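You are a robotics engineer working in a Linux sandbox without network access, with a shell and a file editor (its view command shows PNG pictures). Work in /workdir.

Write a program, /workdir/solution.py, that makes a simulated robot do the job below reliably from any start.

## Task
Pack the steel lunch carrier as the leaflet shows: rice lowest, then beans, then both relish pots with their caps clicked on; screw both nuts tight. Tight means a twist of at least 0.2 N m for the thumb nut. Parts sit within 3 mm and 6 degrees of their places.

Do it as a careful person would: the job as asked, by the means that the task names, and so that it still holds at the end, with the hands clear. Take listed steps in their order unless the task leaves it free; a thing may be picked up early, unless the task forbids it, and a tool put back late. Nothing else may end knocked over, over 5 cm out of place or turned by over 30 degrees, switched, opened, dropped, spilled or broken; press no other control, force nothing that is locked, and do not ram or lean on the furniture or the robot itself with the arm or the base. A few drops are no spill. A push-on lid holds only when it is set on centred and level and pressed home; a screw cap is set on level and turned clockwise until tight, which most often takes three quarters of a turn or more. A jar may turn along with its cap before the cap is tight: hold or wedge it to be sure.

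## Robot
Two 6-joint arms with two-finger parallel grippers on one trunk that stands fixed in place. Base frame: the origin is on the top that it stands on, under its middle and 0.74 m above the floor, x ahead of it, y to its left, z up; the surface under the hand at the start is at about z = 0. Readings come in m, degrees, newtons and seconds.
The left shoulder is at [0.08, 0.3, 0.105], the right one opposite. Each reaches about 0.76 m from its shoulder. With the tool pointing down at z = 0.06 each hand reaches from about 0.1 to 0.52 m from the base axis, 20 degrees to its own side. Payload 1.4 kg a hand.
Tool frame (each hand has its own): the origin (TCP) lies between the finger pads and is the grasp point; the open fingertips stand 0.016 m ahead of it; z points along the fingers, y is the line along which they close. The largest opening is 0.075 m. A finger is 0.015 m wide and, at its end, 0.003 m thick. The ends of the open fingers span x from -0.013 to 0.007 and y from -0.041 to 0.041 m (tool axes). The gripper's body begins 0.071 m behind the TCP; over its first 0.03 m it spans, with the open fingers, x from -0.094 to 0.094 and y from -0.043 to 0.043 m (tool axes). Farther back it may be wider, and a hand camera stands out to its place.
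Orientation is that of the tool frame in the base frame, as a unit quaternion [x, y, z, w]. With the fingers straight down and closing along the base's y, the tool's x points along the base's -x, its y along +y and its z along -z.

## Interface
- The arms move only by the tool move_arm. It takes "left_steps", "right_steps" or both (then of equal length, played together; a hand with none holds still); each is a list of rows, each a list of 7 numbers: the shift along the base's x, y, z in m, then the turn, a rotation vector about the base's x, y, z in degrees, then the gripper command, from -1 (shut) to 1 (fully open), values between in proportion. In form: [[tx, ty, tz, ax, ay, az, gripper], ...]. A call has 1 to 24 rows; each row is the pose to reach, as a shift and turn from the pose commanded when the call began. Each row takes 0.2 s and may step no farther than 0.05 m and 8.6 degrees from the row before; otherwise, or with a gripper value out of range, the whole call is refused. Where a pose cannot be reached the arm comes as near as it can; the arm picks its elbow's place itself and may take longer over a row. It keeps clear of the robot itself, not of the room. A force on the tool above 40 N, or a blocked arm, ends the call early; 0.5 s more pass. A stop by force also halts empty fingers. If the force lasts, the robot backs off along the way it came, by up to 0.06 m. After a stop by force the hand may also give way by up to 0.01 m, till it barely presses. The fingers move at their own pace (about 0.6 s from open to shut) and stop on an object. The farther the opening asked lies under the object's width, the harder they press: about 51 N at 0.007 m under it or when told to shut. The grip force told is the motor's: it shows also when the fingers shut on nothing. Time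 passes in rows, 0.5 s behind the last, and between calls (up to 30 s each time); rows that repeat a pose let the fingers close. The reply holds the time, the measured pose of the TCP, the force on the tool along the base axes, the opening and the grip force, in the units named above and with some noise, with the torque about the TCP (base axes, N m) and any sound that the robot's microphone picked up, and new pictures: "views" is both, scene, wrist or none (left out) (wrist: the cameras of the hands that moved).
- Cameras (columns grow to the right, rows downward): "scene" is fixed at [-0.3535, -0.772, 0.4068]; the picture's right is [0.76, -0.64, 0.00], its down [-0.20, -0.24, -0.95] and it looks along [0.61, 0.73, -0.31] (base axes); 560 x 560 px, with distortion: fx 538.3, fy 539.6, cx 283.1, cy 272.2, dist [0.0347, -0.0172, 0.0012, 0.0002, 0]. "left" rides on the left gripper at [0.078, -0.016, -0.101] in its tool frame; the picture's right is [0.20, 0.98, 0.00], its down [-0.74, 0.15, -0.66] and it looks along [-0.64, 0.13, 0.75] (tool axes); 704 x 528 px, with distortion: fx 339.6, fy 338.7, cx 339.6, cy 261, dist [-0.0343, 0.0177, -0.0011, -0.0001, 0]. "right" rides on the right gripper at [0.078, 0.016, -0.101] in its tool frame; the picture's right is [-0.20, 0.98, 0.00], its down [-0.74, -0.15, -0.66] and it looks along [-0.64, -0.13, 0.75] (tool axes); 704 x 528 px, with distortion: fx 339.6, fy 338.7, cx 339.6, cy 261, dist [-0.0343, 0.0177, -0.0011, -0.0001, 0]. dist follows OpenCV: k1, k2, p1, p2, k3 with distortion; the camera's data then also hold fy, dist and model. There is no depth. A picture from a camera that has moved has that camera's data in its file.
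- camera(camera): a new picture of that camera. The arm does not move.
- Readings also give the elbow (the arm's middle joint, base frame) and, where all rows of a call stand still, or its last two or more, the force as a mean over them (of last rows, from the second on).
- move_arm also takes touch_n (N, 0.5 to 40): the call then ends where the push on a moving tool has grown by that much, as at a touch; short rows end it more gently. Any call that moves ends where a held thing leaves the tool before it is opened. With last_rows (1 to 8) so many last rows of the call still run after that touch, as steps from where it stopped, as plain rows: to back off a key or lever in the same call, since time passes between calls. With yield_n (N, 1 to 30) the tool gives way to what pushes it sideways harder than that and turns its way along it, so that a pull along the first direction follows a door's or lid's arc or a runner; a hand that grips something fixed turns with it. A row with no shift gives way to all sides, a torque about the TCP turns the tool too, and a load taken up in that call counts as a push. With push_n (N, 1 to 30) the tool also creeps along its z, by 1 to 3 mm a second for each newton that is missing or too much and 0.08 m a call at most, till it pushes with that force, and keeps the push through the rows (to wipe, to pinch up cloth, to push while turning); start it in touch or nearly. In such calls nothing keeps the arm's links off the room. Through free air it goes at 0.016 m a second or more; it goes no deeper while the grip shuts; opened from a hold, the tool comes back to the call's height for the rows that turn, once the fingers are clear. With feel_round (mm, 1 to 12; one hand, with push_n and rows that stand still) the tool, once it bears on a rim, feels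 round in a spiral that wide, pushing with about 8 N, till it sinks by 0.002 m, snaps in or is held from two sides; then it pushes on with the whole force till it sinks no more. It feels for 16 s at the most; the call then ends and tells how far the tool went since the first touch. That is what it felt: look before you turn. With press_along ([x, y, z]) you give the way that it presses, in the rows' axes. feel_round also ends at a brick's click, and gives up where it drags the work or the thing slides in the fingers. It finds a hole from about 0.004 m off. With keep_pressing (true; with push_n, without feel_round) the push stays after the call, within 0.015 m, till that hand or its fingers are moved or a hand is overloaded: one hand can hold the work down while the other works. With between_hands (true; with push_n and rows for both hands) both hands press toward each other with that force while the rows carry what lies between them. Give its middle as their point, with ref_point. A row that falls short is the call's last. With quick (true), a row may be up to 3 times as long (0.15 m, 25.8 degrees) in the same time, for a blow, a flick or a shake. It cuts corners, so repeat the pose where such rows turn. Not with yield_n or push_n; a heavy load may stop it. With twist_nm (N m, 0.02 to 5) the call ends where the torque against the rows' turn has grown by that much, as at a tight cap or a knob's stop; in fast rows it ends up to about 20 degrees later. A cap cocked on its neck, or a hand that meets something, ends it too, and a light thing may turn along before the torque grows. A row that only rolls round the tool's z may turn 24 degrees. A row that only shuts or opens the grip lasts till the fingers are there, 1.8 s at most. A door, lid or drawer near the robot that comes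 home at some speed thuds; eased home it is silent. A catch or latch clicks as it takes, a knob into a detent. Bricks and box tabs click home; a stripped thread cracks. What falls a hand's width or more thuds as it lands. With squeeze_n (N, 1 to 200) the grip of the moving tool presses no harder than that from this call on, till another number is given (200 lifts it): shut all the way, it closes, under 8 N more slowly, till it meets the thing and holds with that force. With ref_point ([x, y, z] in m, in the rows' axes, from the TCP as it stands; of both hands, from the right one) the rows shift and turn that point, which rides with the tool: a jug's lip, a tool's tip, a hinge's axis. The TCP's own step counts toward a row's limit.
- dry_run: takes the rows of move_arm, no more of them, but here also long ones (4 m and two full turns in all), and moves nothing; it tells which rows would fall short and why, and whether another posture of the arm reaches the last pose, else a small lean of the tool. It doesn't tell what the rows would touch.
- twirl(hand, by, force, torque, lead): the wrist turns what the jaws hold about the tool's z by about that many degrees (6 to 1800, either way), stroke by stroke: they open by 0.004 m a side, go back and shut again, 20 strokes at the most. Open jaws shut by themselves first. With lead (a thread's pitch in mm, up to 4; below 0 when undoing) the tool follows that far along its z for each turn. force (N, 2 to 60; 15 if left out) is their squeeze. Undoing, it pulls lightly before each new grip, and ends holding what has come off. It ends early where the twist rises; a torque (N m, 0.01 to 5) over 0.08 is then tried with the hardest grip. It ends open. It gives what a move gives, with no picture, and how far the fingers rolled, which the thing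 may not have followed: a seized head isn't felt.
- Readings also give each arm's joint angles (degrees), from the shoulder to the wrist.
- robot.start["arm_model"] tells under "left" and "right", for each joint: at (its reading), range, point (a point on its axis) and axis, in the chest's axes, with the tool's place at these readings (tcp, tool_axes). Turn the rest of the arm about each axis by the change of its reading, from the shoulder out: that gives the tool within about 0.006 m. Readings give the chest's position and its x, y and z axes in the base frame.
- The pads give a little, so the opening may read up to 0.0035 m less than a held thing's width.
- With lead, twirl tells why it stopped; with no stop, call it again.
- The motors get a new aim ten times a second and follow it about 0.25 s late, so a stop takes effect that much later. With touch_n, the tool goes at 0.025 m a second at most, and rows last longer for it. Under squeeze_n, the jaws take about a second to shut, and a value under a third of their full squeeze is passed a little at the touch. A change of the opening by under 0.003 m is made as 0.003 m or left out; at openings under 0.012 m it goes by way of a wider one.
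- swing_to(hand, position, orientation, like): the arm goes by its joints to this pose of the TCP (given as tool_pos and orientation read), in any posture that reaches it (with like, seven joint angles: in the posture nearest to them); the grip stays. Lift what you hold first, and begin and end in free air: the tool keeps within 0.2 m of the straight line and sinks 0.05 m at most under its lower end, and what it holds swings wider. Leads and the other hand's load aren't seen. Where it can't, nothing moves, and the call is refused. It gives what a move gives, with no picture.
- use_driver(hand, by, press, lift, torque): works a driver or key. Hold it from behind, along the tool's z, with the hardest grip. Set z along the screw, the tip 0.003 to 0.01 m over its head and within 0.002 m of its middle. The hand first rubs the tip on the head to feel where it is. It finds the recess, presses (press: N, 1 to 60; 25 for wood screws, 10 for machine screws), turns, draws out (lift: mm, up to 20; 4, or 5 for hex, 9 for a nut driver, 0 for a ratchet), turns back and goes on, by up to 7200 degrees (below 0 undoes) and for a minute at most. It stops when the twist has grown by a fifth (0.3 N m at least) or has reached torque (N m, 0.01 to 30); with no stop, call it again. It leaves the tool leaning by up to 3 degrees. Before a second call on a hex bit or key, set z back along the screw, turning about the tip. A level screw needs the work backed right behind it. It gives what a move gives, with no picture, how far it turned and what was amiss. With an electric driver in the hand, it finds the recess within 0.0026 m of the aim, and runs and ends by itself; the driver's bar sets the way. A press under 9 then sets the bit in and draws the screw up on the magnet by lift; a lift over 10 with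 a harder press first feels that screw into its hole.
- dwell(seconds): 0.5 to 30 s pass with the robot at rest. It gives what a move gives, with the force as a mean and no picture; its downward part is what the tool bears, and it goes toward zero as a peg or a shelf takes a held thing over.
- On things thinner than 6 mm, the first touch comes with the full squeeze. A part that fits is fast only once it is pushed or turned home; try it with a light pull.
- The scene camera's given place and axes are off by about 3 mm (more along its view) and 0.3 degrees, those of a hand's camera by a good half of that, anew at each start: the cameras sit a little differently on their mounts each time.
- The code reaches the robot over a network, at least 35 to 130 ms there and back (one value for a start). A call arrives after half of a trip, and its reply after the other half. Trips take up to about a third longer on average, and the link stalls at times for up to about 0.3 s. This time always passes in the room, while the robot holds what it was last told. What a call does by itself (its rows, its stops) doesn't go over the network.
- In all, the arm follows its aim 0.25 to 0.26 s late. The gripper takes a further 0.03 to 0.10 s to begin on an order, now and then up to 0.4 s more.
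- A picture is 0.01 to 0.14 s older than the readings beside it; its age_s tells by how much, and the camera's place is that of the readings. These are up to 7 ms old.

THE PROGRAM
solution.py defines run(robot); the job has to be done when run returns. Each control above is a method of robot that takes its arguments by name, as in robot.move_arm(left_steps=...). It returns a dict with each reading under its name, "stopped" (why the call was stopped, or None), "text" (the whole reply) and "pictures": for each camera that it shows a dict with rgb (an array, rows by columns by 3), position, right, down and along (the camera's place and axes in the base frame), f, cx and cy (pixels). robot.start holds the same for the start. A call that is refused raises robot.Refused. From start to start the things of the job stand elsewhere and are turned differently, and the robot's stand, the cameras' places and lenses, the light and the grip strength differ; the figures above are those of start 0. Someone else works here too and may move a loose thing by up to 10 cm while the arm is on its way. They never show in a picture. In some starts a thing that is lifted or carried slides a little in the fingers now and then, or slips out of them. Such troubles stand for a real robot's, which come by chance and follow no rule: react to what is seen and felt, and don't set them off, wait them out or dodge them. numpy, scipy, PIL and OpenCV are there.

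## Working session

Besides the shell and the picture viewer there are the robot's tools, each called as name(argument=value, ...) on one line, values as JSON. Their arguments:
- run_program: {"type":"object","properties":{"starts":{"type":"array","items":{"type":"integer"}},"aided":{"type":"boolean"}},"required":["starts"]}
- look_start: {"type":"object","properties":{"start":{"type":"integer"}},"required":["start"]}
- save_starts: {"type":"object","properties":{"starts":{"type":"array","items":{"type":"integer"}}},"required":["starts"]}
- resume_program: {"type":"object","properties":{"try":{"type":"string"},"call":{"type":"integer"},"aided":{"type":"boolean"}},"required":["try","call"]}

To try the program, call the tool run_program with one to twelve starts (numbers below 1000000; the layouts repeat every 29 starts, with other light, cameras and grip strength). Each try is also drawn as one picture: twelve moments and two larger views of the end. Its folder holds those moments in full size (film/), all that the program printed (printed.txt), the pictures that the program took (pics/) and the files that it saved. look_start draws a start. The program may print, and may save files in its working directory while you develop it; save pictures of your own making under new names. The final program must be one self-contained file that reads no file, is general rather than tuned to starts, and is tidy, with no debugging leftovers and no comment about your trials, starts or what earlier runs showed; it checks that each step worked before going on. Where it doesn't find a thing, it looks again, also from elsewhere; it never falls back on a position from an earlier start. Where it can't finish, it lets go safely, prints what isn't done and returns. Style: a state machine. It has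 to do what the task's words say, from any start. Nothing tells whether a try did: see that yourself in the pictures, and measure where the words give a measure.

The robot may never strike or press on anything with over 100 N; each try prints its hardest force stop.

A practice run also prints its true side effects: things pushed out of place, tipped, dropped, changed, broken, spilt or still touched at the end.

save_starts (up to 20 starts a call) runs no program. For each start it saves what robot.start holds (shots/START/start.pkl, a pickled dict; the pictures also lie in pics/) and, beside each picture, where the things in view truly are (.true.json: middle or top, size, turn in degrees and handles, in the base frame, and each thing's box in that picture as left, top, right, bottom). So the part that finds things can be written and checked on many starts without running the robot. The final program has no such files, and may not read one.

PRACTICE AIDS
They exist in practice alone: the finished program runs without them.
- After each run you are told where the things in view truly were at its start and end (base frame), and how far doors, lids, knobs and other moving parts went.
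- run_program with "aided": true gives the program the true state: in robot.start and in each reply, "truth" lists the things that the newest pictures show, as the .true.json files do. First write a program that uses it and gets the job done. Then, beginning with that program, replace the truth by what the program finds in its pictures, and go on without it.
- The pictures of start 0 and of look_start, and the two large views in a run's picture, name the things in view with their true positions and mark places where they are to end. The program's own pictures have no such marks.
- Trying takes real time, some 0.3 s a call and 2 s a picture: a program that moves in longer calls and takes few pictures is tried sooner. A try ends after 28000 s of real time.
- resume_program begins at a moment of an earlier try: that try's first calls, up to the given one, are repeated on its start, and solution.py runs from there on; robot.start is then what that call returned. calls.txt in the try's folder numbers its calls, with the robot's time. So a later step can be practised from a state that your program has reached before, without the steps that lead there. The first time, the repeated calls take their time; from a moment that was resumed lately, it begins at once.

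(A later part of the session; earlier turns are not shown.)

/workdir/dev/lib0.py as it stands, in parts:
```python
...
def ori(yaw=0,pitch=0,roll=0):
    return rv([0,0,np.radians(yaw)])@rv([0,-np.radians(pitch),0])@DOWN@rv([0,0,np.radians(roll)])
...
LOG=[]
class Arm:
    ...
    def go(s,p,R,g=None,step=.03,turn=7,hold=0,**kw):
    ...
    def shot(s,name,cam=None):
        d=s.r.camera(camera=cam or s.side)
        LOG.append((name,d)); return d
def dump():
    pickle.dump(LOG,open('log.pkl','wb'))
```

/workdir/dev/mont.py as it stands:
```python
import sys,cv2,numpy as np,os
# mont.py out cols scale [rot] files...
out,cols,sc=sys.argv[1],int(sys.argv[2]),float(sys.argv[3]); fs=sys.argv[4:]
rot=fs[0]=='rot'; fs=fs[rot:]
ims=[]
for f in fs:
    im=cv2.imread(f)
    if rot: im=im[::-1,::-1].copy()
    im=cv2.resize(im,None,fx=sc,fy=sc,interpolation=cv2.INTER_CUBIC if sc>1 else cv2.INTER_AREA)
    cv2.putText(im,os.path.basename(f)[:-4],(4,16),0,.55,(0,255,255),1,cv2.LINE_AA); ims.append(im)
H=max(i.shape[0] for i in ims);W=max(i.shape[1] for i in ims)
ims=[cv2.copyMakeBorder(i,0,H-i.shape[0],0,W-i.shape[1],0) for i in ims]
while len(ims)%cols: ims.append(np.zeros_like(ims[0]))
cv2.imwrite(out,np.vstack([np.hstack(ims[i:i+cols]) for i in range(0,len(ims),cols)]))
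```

View /tmp/a.png

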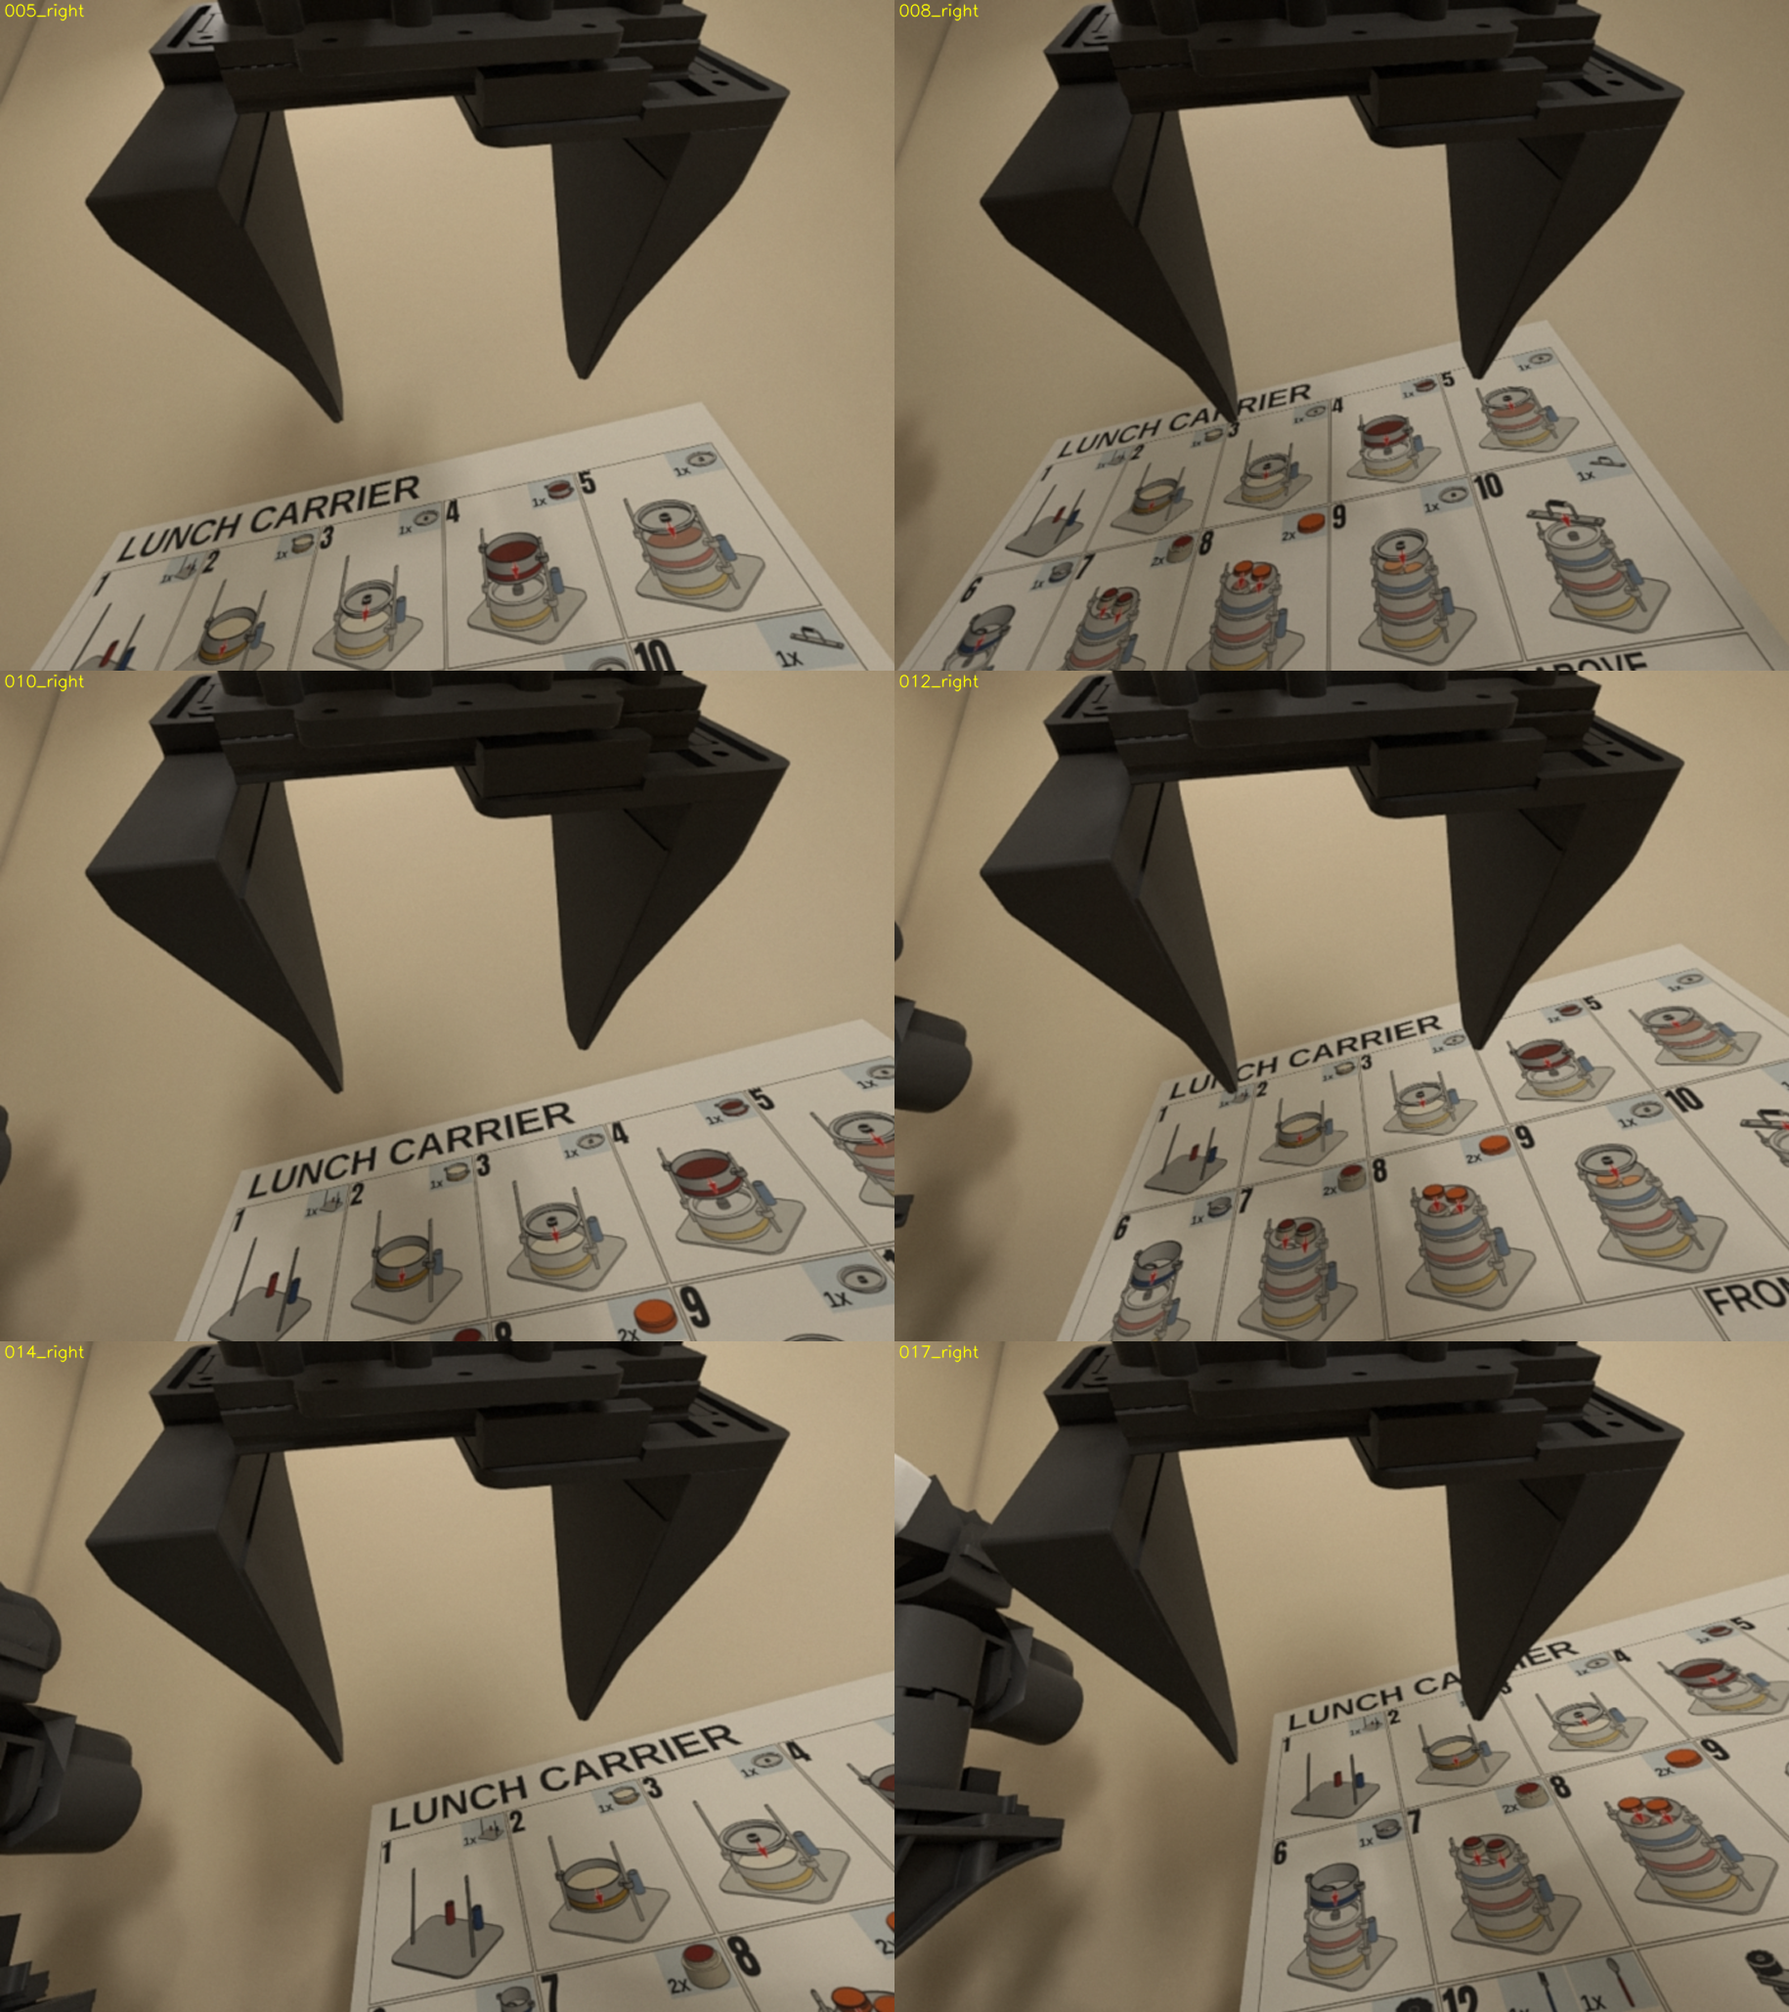

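View /tmp/b.png

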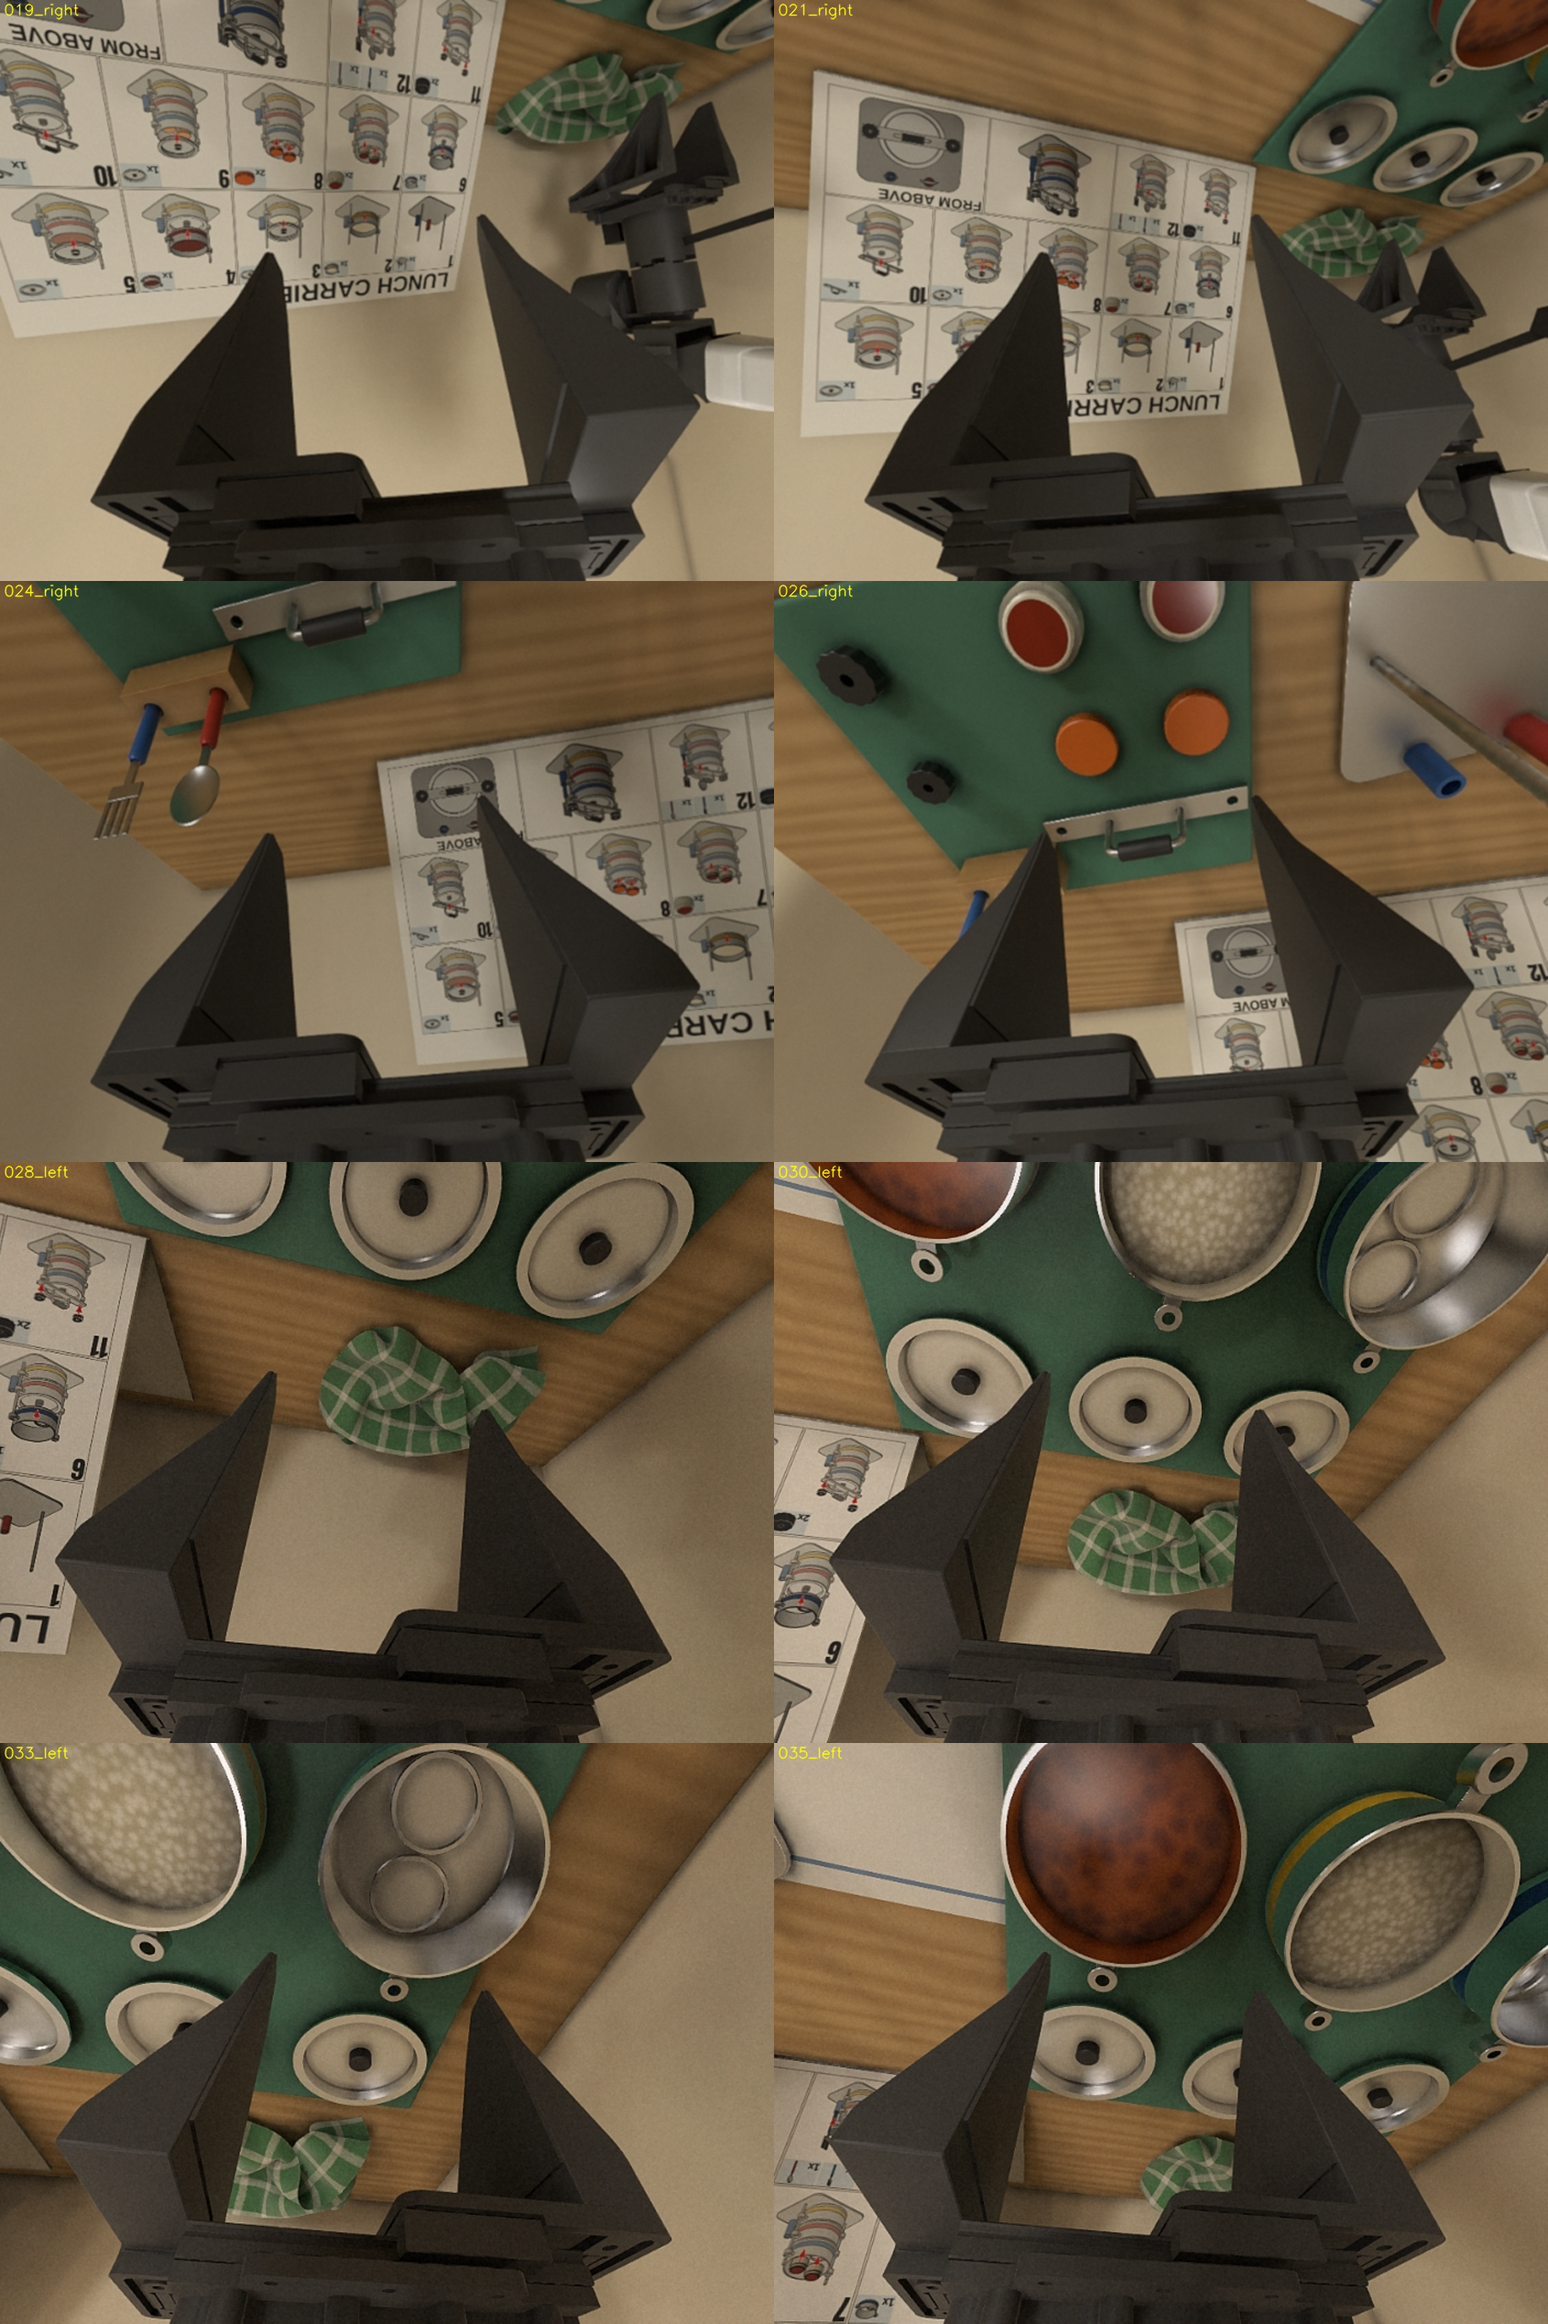

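```bash
cd /workdir/dev; python3 -c "
import pickle
L=pickle.load(open('../runs/004_start0/log.pkl','rb'))
n,d=L[-1]
print(d['taken']); print(type(d['truth'])); print(str(d['truth'])[:1500]); print({k:v for k,v in d['pictures']['left'].items() if k!='rgb'})
"
cat lib0.py > ../solution.py; cat >> ../solution.py <<'E'
def run(robot):
    L,R=Arm(robot,'left'),Arm(robot,'right')
    R.go([.36,-.25,.2],ori(0,20))
    R.go([.39,-.19,.10],ori(0,25)); R.shot('leaf')
    R.go([.39,-.08,.10],ori(20,35)); R.shot('leaf')
    R.go([.39,.02,.10],ori(30,35)); R.shot('leaf')
    R.go([.38,-.2,.2],ori(30,35))
    R.go([.24,-.24,.2],ori(60,25)); R.shot('fr')
    R.go([.2,-.2,.2],ori(70,15)); R.shot('fr')
    R.go([.21,-.1,.21],ori(85,20)); R.shot('fr')
    R.go([.21,-.1,.21],ori(85,45)); R.shot('fr')
    R.go([.15,-.12,.2],ori(30,20)); R.shot('fr')
    R.go([.13,-.1,.1],ori(10,0)); R.shot('fr')
    R.go([.13,-.1,.2],ori(30,20))
    R.go([.25,-.22,.22],ori(60,25))
    L.go([.34,.2,.2],ori(-30,20))
    L.go([.34,.08,.14],ori(-40,10))
    R.go([.33,-.06,.23],ori(75,60)); R.shot('grip'); L.shot('sc','scene')
    L.go([.34,.08,.14],ori(-90,10)); R.shot('grip')
    L.go([.34,.08,.14],ori(-90,10),g=-1,hold=4); R.shot('grip'); L.shot('closed')
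    L.go([.34,.08,.14],ori(0,0),g=-1); R.shot('grip')
    dump()
E
```

```text
<class 'list'>
[{'name': 'lunch carrier frame', 'centre': [0.213, -0.079, 0.084], 'size': [0.16, 0.141, 0.168], 'yaw': -82.0, 'tilt': 0, 'foot_top_z': [0.0, 0.168]}, {'name': 'rice tin', 'centre': [0.205, 0.314, 0.031], 'size': [0.144, 0.1, 0.046], 'yaw': 0.0, 'tilt': 0, 'foot_top_z': [0.008, 0.054]}, {'name': 'dished tin lid', 'centre': [0.363, 0.444, 0.015], 'size': [0.104, 0.104, 0.013], 'yaw': 180.0, 'tilt': 0, 'foot_top_z': [0.008, 0.021]}, {'name': 'bean tin', 'centre': [0.205, 0.184, 0.031], 'size': [0.144, 0.1, 0.046], 'yaw': 0.0, 'tilt': 0, 'foot_top_z': [0.008, 0.054]}, {'name': 'dished tin lid', 'centre': [0.363, 0.314, 0.015], 'size': [0.104, 0.104, 0.013], 'yaw': 180.0, 'tilt': 0, 'foot_top_z': [0.008, 0.021]}, {'name': 'relish tin', 'centre': [0.205, 0.444, 0.031], 'size': [0.144, 0.1, 0.046], 'yaw': 0.0, 'tilt': 0, 'foot_top_z': [0.008, 0.054]}, {'name': 'dished tin lid', 'centre': [0.363, 0.184, 0.015], 'size': [0.104, 0.104, 0.013], 'yaw': 180.0, 'tilt': 0, 'foot_top_z': [0.008, 0.021]}, {'name': 'relish pot', 'centre': [0.154, -0.249, 0.02], 'size': [0.038, 0.038, 0.024], 'yaw': -178.0, 'tilt': 0, 'foot_top_z': [0.008, 0.033]}, {'name': 'relish pot', 'centre': [0.156, -0.317, 0.02], 'size': [0.038, 0.038, 0.024], 'yaw': -178.0, 'tilt': 0, 'foot_top_z': [0.008, 0.033]}, {'name': 'carrying bar', 'centre': [0.286, -0.29, 0.032], 'size': [0.15, 0.02, 0.047], 'yaw': -88.0, 'tilt': 0, 'foot_top_z': [0.008, 0.055]}, {'name': 'red lunch spoon', 'centre': [0.318, -0.379, 0.078], 's
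{'position': array([0.1495, 0.1858, 0.2203]), 'right': array([-0.2057,  0.9786, -0.0026]), 'down': array([0.7424, 0.1577, 0.6511]), 'along': array([ 0.6376,  0.132 , -0.759 ]), 'f': 339.6, 'cx': 339.6, 'cy': 261.0, 'fy': 338.7, 'dist': array([-0.0343,  0.0177, -0.0011, -0.0001,  0.    ]), 'model': 'radial', 'age_s': 0.041}
```

run_program(starts=[9], aided=true)

```text
start 9: the program ran to its end; ended at 37 s after 34 calls; force stops 0; side effects: none; picture: runs/005_start9/film.png
truly, at the start (base frame, m): lunch carrier frame middle [0.26, -0.083, 0.084], turned -91.0 degrees; rice tin middle [0.205, 0.314, 0.031], turned 0.0 degrees; dished tin lid middle [0.363, 0.444, 0.015], turned 180.0 degrees; bean tin middle [0.205, 0.184, 0.031], turned 0.0 degrees; dished tin lid middle [0.363, 0.314, 0.015], turned 180.0 degrees; relish tin middle [0.205, 0.444, 0.031], turned 0.0 degrees; dished tin lid middle [0.363, 0.184, 0.015], turned 180.0 degrees; relish pot middle [0.16, -0.221, 0.02], turned 180.0 degrees; relish pot middle [0.16, -0.289, 0.02], turned 180.0 degrees; carrying bar middle [0.29, -0.266, 0.032], turned -90.0 degrees; red lunch spoon middle [0.32, -0.356, 0.078], turned -90.0 degrees; blue lunch fork middle [0.32, -0.406, 0.077], turned -90.0 degrees; relish pot cap middle [0.228, -0.221, 0.013], turned 180.0 degrees; thumb nut middle [0.16, -0.396, 0.016], turned 180.0 degrees; relish pot cap middle [0.228, -0.289, 0.013], turned 180.0 degrees; thumb nut middle [0.228, -0.396, 0.016], turned 180.0 degrees
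truly, at the end (base frame, m): lunch carrier frame middle [0.26, -0.083, 0.084], turned -91.0 degrees; rice tin middle [0.205, 0.314, 0.031], turned 0.0 degrees; dished tin lid middle [0.363, 0.444, 0.015], turned 180.0 degrees; bean tin middle [0.205, 0.184, 0.031], turned 0.0 degrees; dished tin lid middle [0.363, 0.314, 0.015], turned 180.0 degrees; relish tin middle [0.205, 0.444, 0.031], turned 0.0 degrees; dished tin lid middle [0.363, 0.184, 0.015], turned 180.0 degrees; relish pot middle [0.16, -0.221, 0.02], turned 180.0 degrees; relish pot middle [0.16, -0.289, 0.02], turned 180.0 degrees; carrying bar middle [0.29, -0.266, 0.032], turned -90.0 degrees; red lunch spoon middle [0.32, -0.356, 0.078], turned -90.0 degrees; blue lunch fork middle [0.32, -0.406, 0.077], turned -90.0 degrees; relish pot cap middle [0.228, -0.221, 0.013], turned 180.0 degrees; thumb nut middle [0.16, -0.396, 0.016], turned 180.0 degrees; relish pot cap middle [0.228, -0.289, 0.013], turned 180.0 degrees; thumb nut middle [0.228, -0.396, 0.016], turned 180.0 degrees
39 0.02 0.1 ] err mm [-1.   0.5  0.9] deg [ 0.5 -0.3 -0.2] q [46.3, 19.6, 0.0, 91.2, 34.8, 99.2, 13.7] F [-2.7, -4.1, -1.3] w 0.075 None
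right t 8.7 cmd [ 0.38 -0.2   0.2 ] err mm [ 1.2  0.5 -2.6] deg [-0.   0.3 -0.1] q [14.6, -6.1, 0.0, 97.6, 54.7, 81.3, -12.5] F [3.8, 2.6, 2.1] w 0.075 None
right t 10.3 cmd [ 0.24 -0.24  0.2 ] err mm [ 1.6 -1.1  1.3] deg [ 0.  -0.3 -0.2] q [11.0, -23.9, 0.0, 105.6, 81.0, 71.4, -46.0] F [1.7, 0.5, 2.9] w 0.075 None
right t 11.8 cmd [ 0.2 -0.2  0.2] err mm [ 0.3 -1.1 -1.6] deg [ 0.1 -0.2  0. ] q [35.0, -22.3, 0.0, 104.3, 85.3, 81.4, -34.1] F [2.6, -0.7, 1.0] w 0.075 None
right t 13.4 cmd [ 0.21 -0.1   0.21] err mm [-0.5 -2.6  0.2] deg [-0.4 -0.1 -0.3] q [51.0, -9.3, 0.0, 93.0, 79.7, 79.2, -32.1] F [-2.0, -1.2, -2.8] w 0.075 None
right t 14.9 cmd [ 0.21 -0.1   0.21] err mm [-0.6 -0.7  0.2] deg [-0.3  0.  -0.2] q [38.7, -26.9, 0.0, 112.2, 60.2, 59.4, -36.5] F [0.6, 2.5, 3.1] w 0.075 None
right t 17.5 cmd [ 0.15 -0.12  0.2 ] err mm [ 1.   0.9 -1.5] deg [0.2 0.  0.2] q [65.8, -19.7, 0.0, 103.3, 79.7, 101.4, 34.0] F [0.3, -4.5, -5.6] w 0.075 None
right t 19.3 cmd [ 0.13 -0.1   0.1 ] err mm [ 0.7 -0.1  2. ] deg [-0.2 -0.4  0.3] q [61.5, -7.5, 0.0, 116.7, 70.7, 90.4, 51.2] F [1.7, 1.3, 3.3] w 0.075 None
right t 21.1 cmd [ 0.13 -0.1   0.2 ] err mm [ 0.3  0.7 -1.4] deg [-0.2  0.4 -0.1] q [73.3, -16.4, 0.0, 100.8, 81.1, 103.3, 41.8] F [-0.6, -4.0, -5.3] w 0.075 None
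right t 22.9 cmd [ 0.25 -0.22  0.22] err mm [-0.4  0.4 -2.2] deg [-0.2 -0.   0.1] q [17.4, -20.2, 0.0, 99.5, 81.7, 73.6, -39.9] F [1.0, 2.9, 2.0] w 0.075 None
left t 24.7 cmd [0.34 0.2  0.2 ] err mm [0.9 0.2 0.3] deg [0.1 0.2 0.2] q [19.0, -0.6, 0.0, 87.7, 73.5, 86.4, -10.2] F [-1.8, 2.6, -2.4] w 0.075 None
left t 26.4 cmd [0.34 0.08 0.14] err mm [ 0.6  0.1 -2.1] deg [-0.5  0.1  0.2] q [38.0, 19.0, 0.0, 78.5, 72.2, 89.3, -1.7] F [-5.2, 4.8, -2.4] w 0.075 None
right t 28.2 cmd [ 0.33 -0.06  0.23] err mm [ 0.  -1.7  1.9] deg [-0.3 -0.1 -0.1] q [27.0, -12.7, 0.0, 107.4, 36.2, 50.2, -29.2] F [-3.1, -2.0, -1.6] w 0.075 None
left t 30.7 cmd [0.34 0.08 0.14] err mm [ 1.9  0.7 -1.6] deg [-0.1 -0.1  0.6] q [39.6, 19.2, 0.0, 77.9, 76.2, 82.4, -49.3] F [-6.9, 4.0, -4.6] w 0.075 None
left t 33.1 cmd [0.34 0.08 0.14] err mm [ 0.9  0.  -0.4] deg [-0.2  0.   0.2] q [39.8, 19.2, 0.0, 77.8, 76.5, 82.2, -49.5] F [0.0, 0.6, 0.1] w 0.0 None
left t 36.7 cmd [0.34 0.08 0.14] err mm [ 0.1 -1.4  0.2] deg [-0.3 -0.3 -0.2] q [34.3, 27.4, 0.0, 66.9, 85.2, 90.0, 34.1] F [4.6, -3.8, 2.8] w 0.0 None
```

```bash
cd /workdir/runs/005_start9/pics; ls *.png | tr '\n' ' '; f=($(ls 0*_right.png | tail -n +2)); python3 ../../../dev/mont.py /tmp/a.png 3 0.9 rot ${f[@]:0:9};  python3 ../../../dev/mont.py /tmp/b.png 2 1 rot ${f[@]:9:4}
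```

```text
000_left.png 000_right.png 000_scene.png 003_right.png 005_right.png 008_right.png 011_right.png 014_right.png 016_right.png 018_right.png 021_right.png 023_right.png 031_right.png 032_scene.png 034_right.png 036_right.png 037_left.png 040_right.png 
```

View /tmp/a.png

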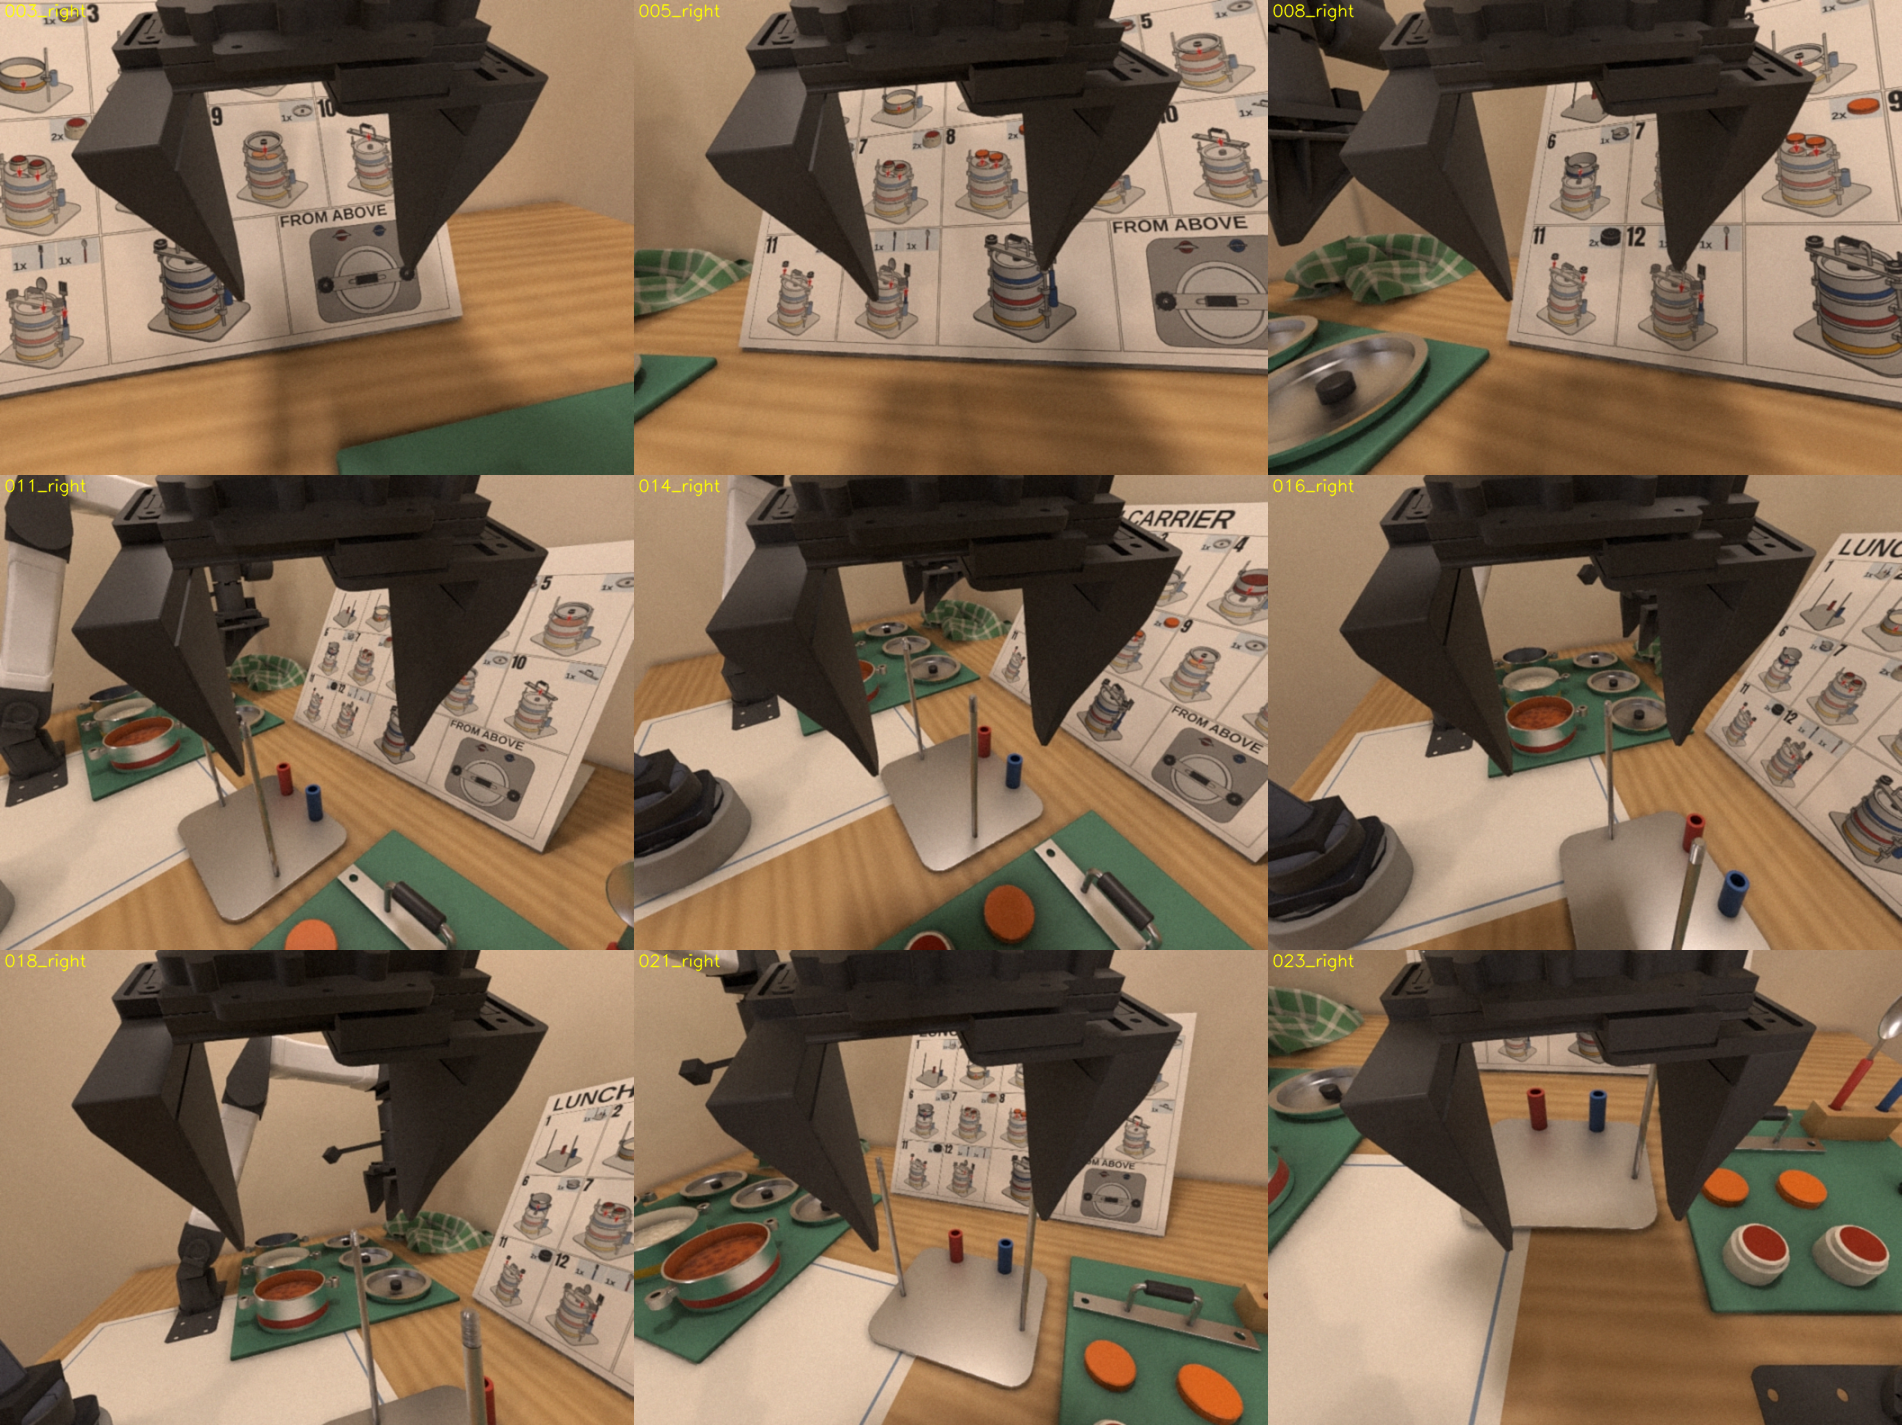

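View /tmp/b.png

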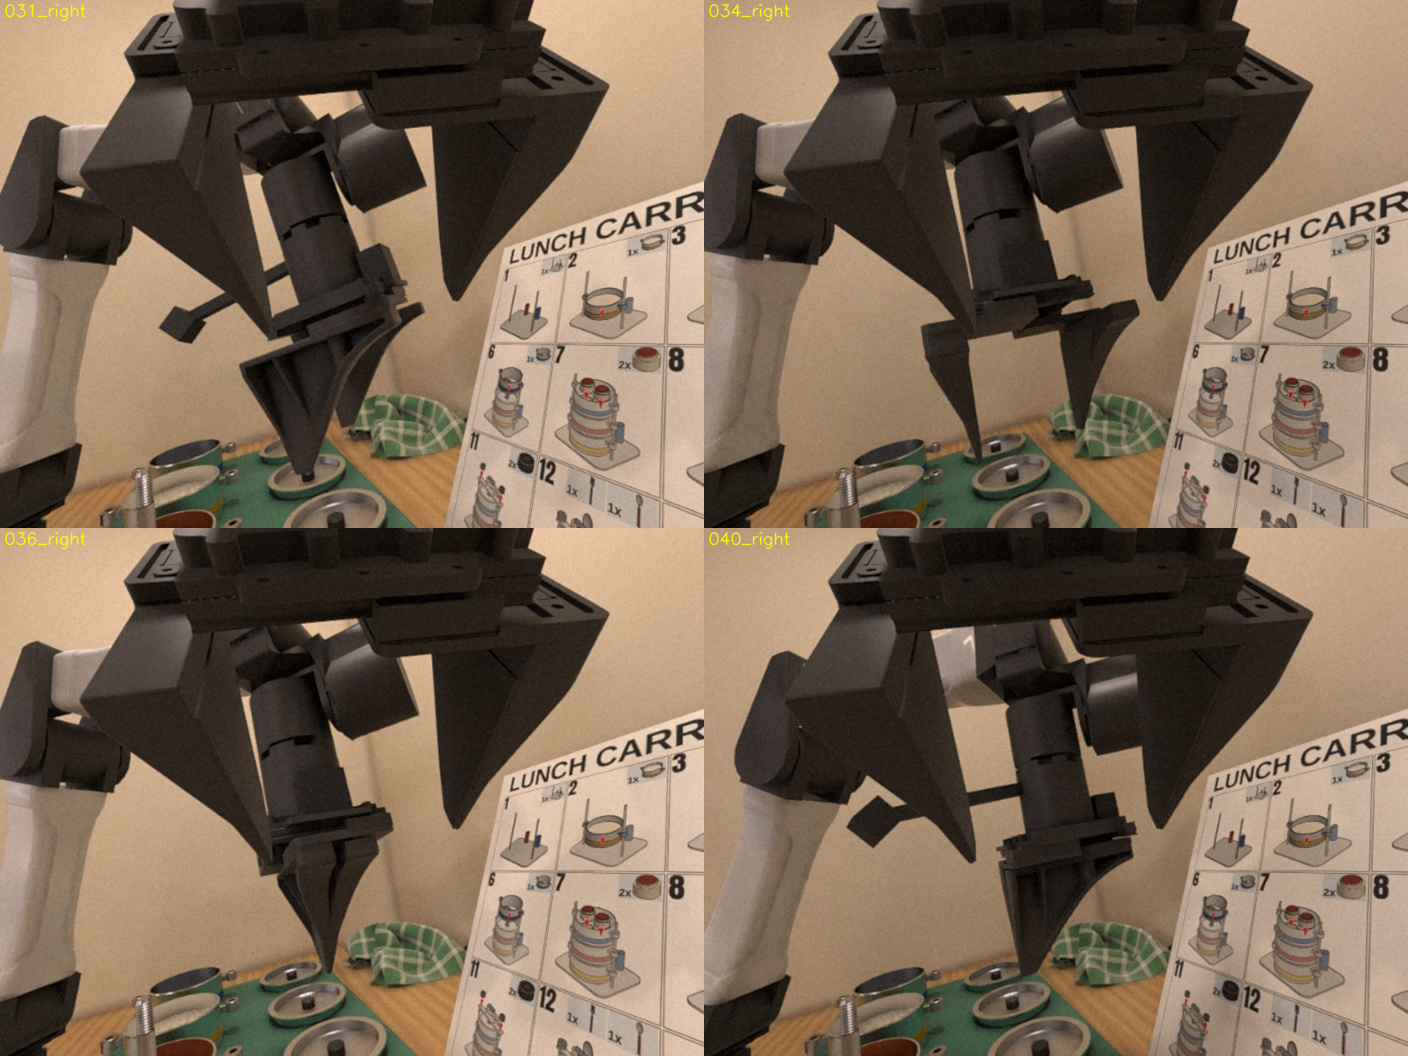

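```bash
cd /workdir/dev; cat lib0.py > ../solution.py; cat >> ../solution.py <<'E'
def run(robot):
    L,R=Arm(robot,'left'),Arm(robot,'right')
    def sh(A,p,o,n):
        A.go(p,ori(*o),hold=1); d=A.shot(n); d.update({k:v for k,v in A.d.items() if k not in d})
    rng=np.random.default_rng(1)
    L.go([.33,.3,.15],ori(0,5))
    for p,o in [([.26,.3,.15],(0,0)),([.2,.3,.14],(0,0)),([.2,.19,.12],(0,0)),([.2,.42,.12],(0,0)),([.3,.42,.1],(0,0)),([.34,.3,.08],(0,0)),([.34,.2,.08],(0,0)),([.34,.2,.06],(-45,0)),
       ([.3,.28,.13],(-80,0)),([.25,.24,.10],(-80,0)),([.22,.18,.08],(0,25)),([.22,.31,.08],(0,25)),([.22,.40,.09],(20,25)),([.3,.35,.12],(60,0)),([.3,.25,.12],(70,10)),([.22,.25,.12],(60,0)),
       ([.26,.3,.15],(0,0)),([.3,.25,.12],(0,0)),([.26,.3,.15],(0,0)),([.22,.35,.12],(0,0)),([.26,.3,.15],(0,0)),([.26,.3,.15],(20,0)),([.26,.3,.15],(0,0)),([.26,.3,.15],(-20,0)),([.26,.3,.15],(0,0)),
       ([.25,.2,.2],(-60,15)),([.22,.1,.2],(-75,15)),([.23,.02,.2],(-85,20)),([.2,-.06,.21],(-90,25)),([.27,-.06,.21],(-80,25)),([.18,.02,.2],(-45,15)),([.2,.1,.14],(-60,0)),([.22,.06,.08],(-70,10)),([.22,.2,.15],(-40,5)),([.3,.3,.15],(0,5))]:
        sh(L,p,o,'L')
    R.go([.36,-.25,.2],ori(0,20))
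    for p,o in [([.26,-.26,.17],(0,5)),([.2,-.28,.14],(0,0)),([.17,-.26,.08],(0,0)),([.22,-.26,.06],(0,0)),([.2,-.36,.07],(0,0)),([.19,-.38,.05],(-20,10)),([.25,-.37,.09],(-10,30)),([.24,-.3,.1],(-40,0)),([.22,-.26,.1],(40,0)),([.27,-.25,.1],(80,10)),
       ([.2,-.28,.14],(0,0)),([.2,-.2,.19],(60,10)),([.23,-.15,.2],(60,12)),([.24,-.08,.2],(70,15)),([.2,-.08,.2],(20,15)),([.28,-.08,.2],(90,25)),([.3,-.2,.2],(40,25)),([.3,-.35,.19],(0,25)),([.25,-.3,.17],(0,5))]:
        sh(R,p,o,'R')
    LOG.append(('start',robot.start))
    dump()
E
```

```text
(no output)
```

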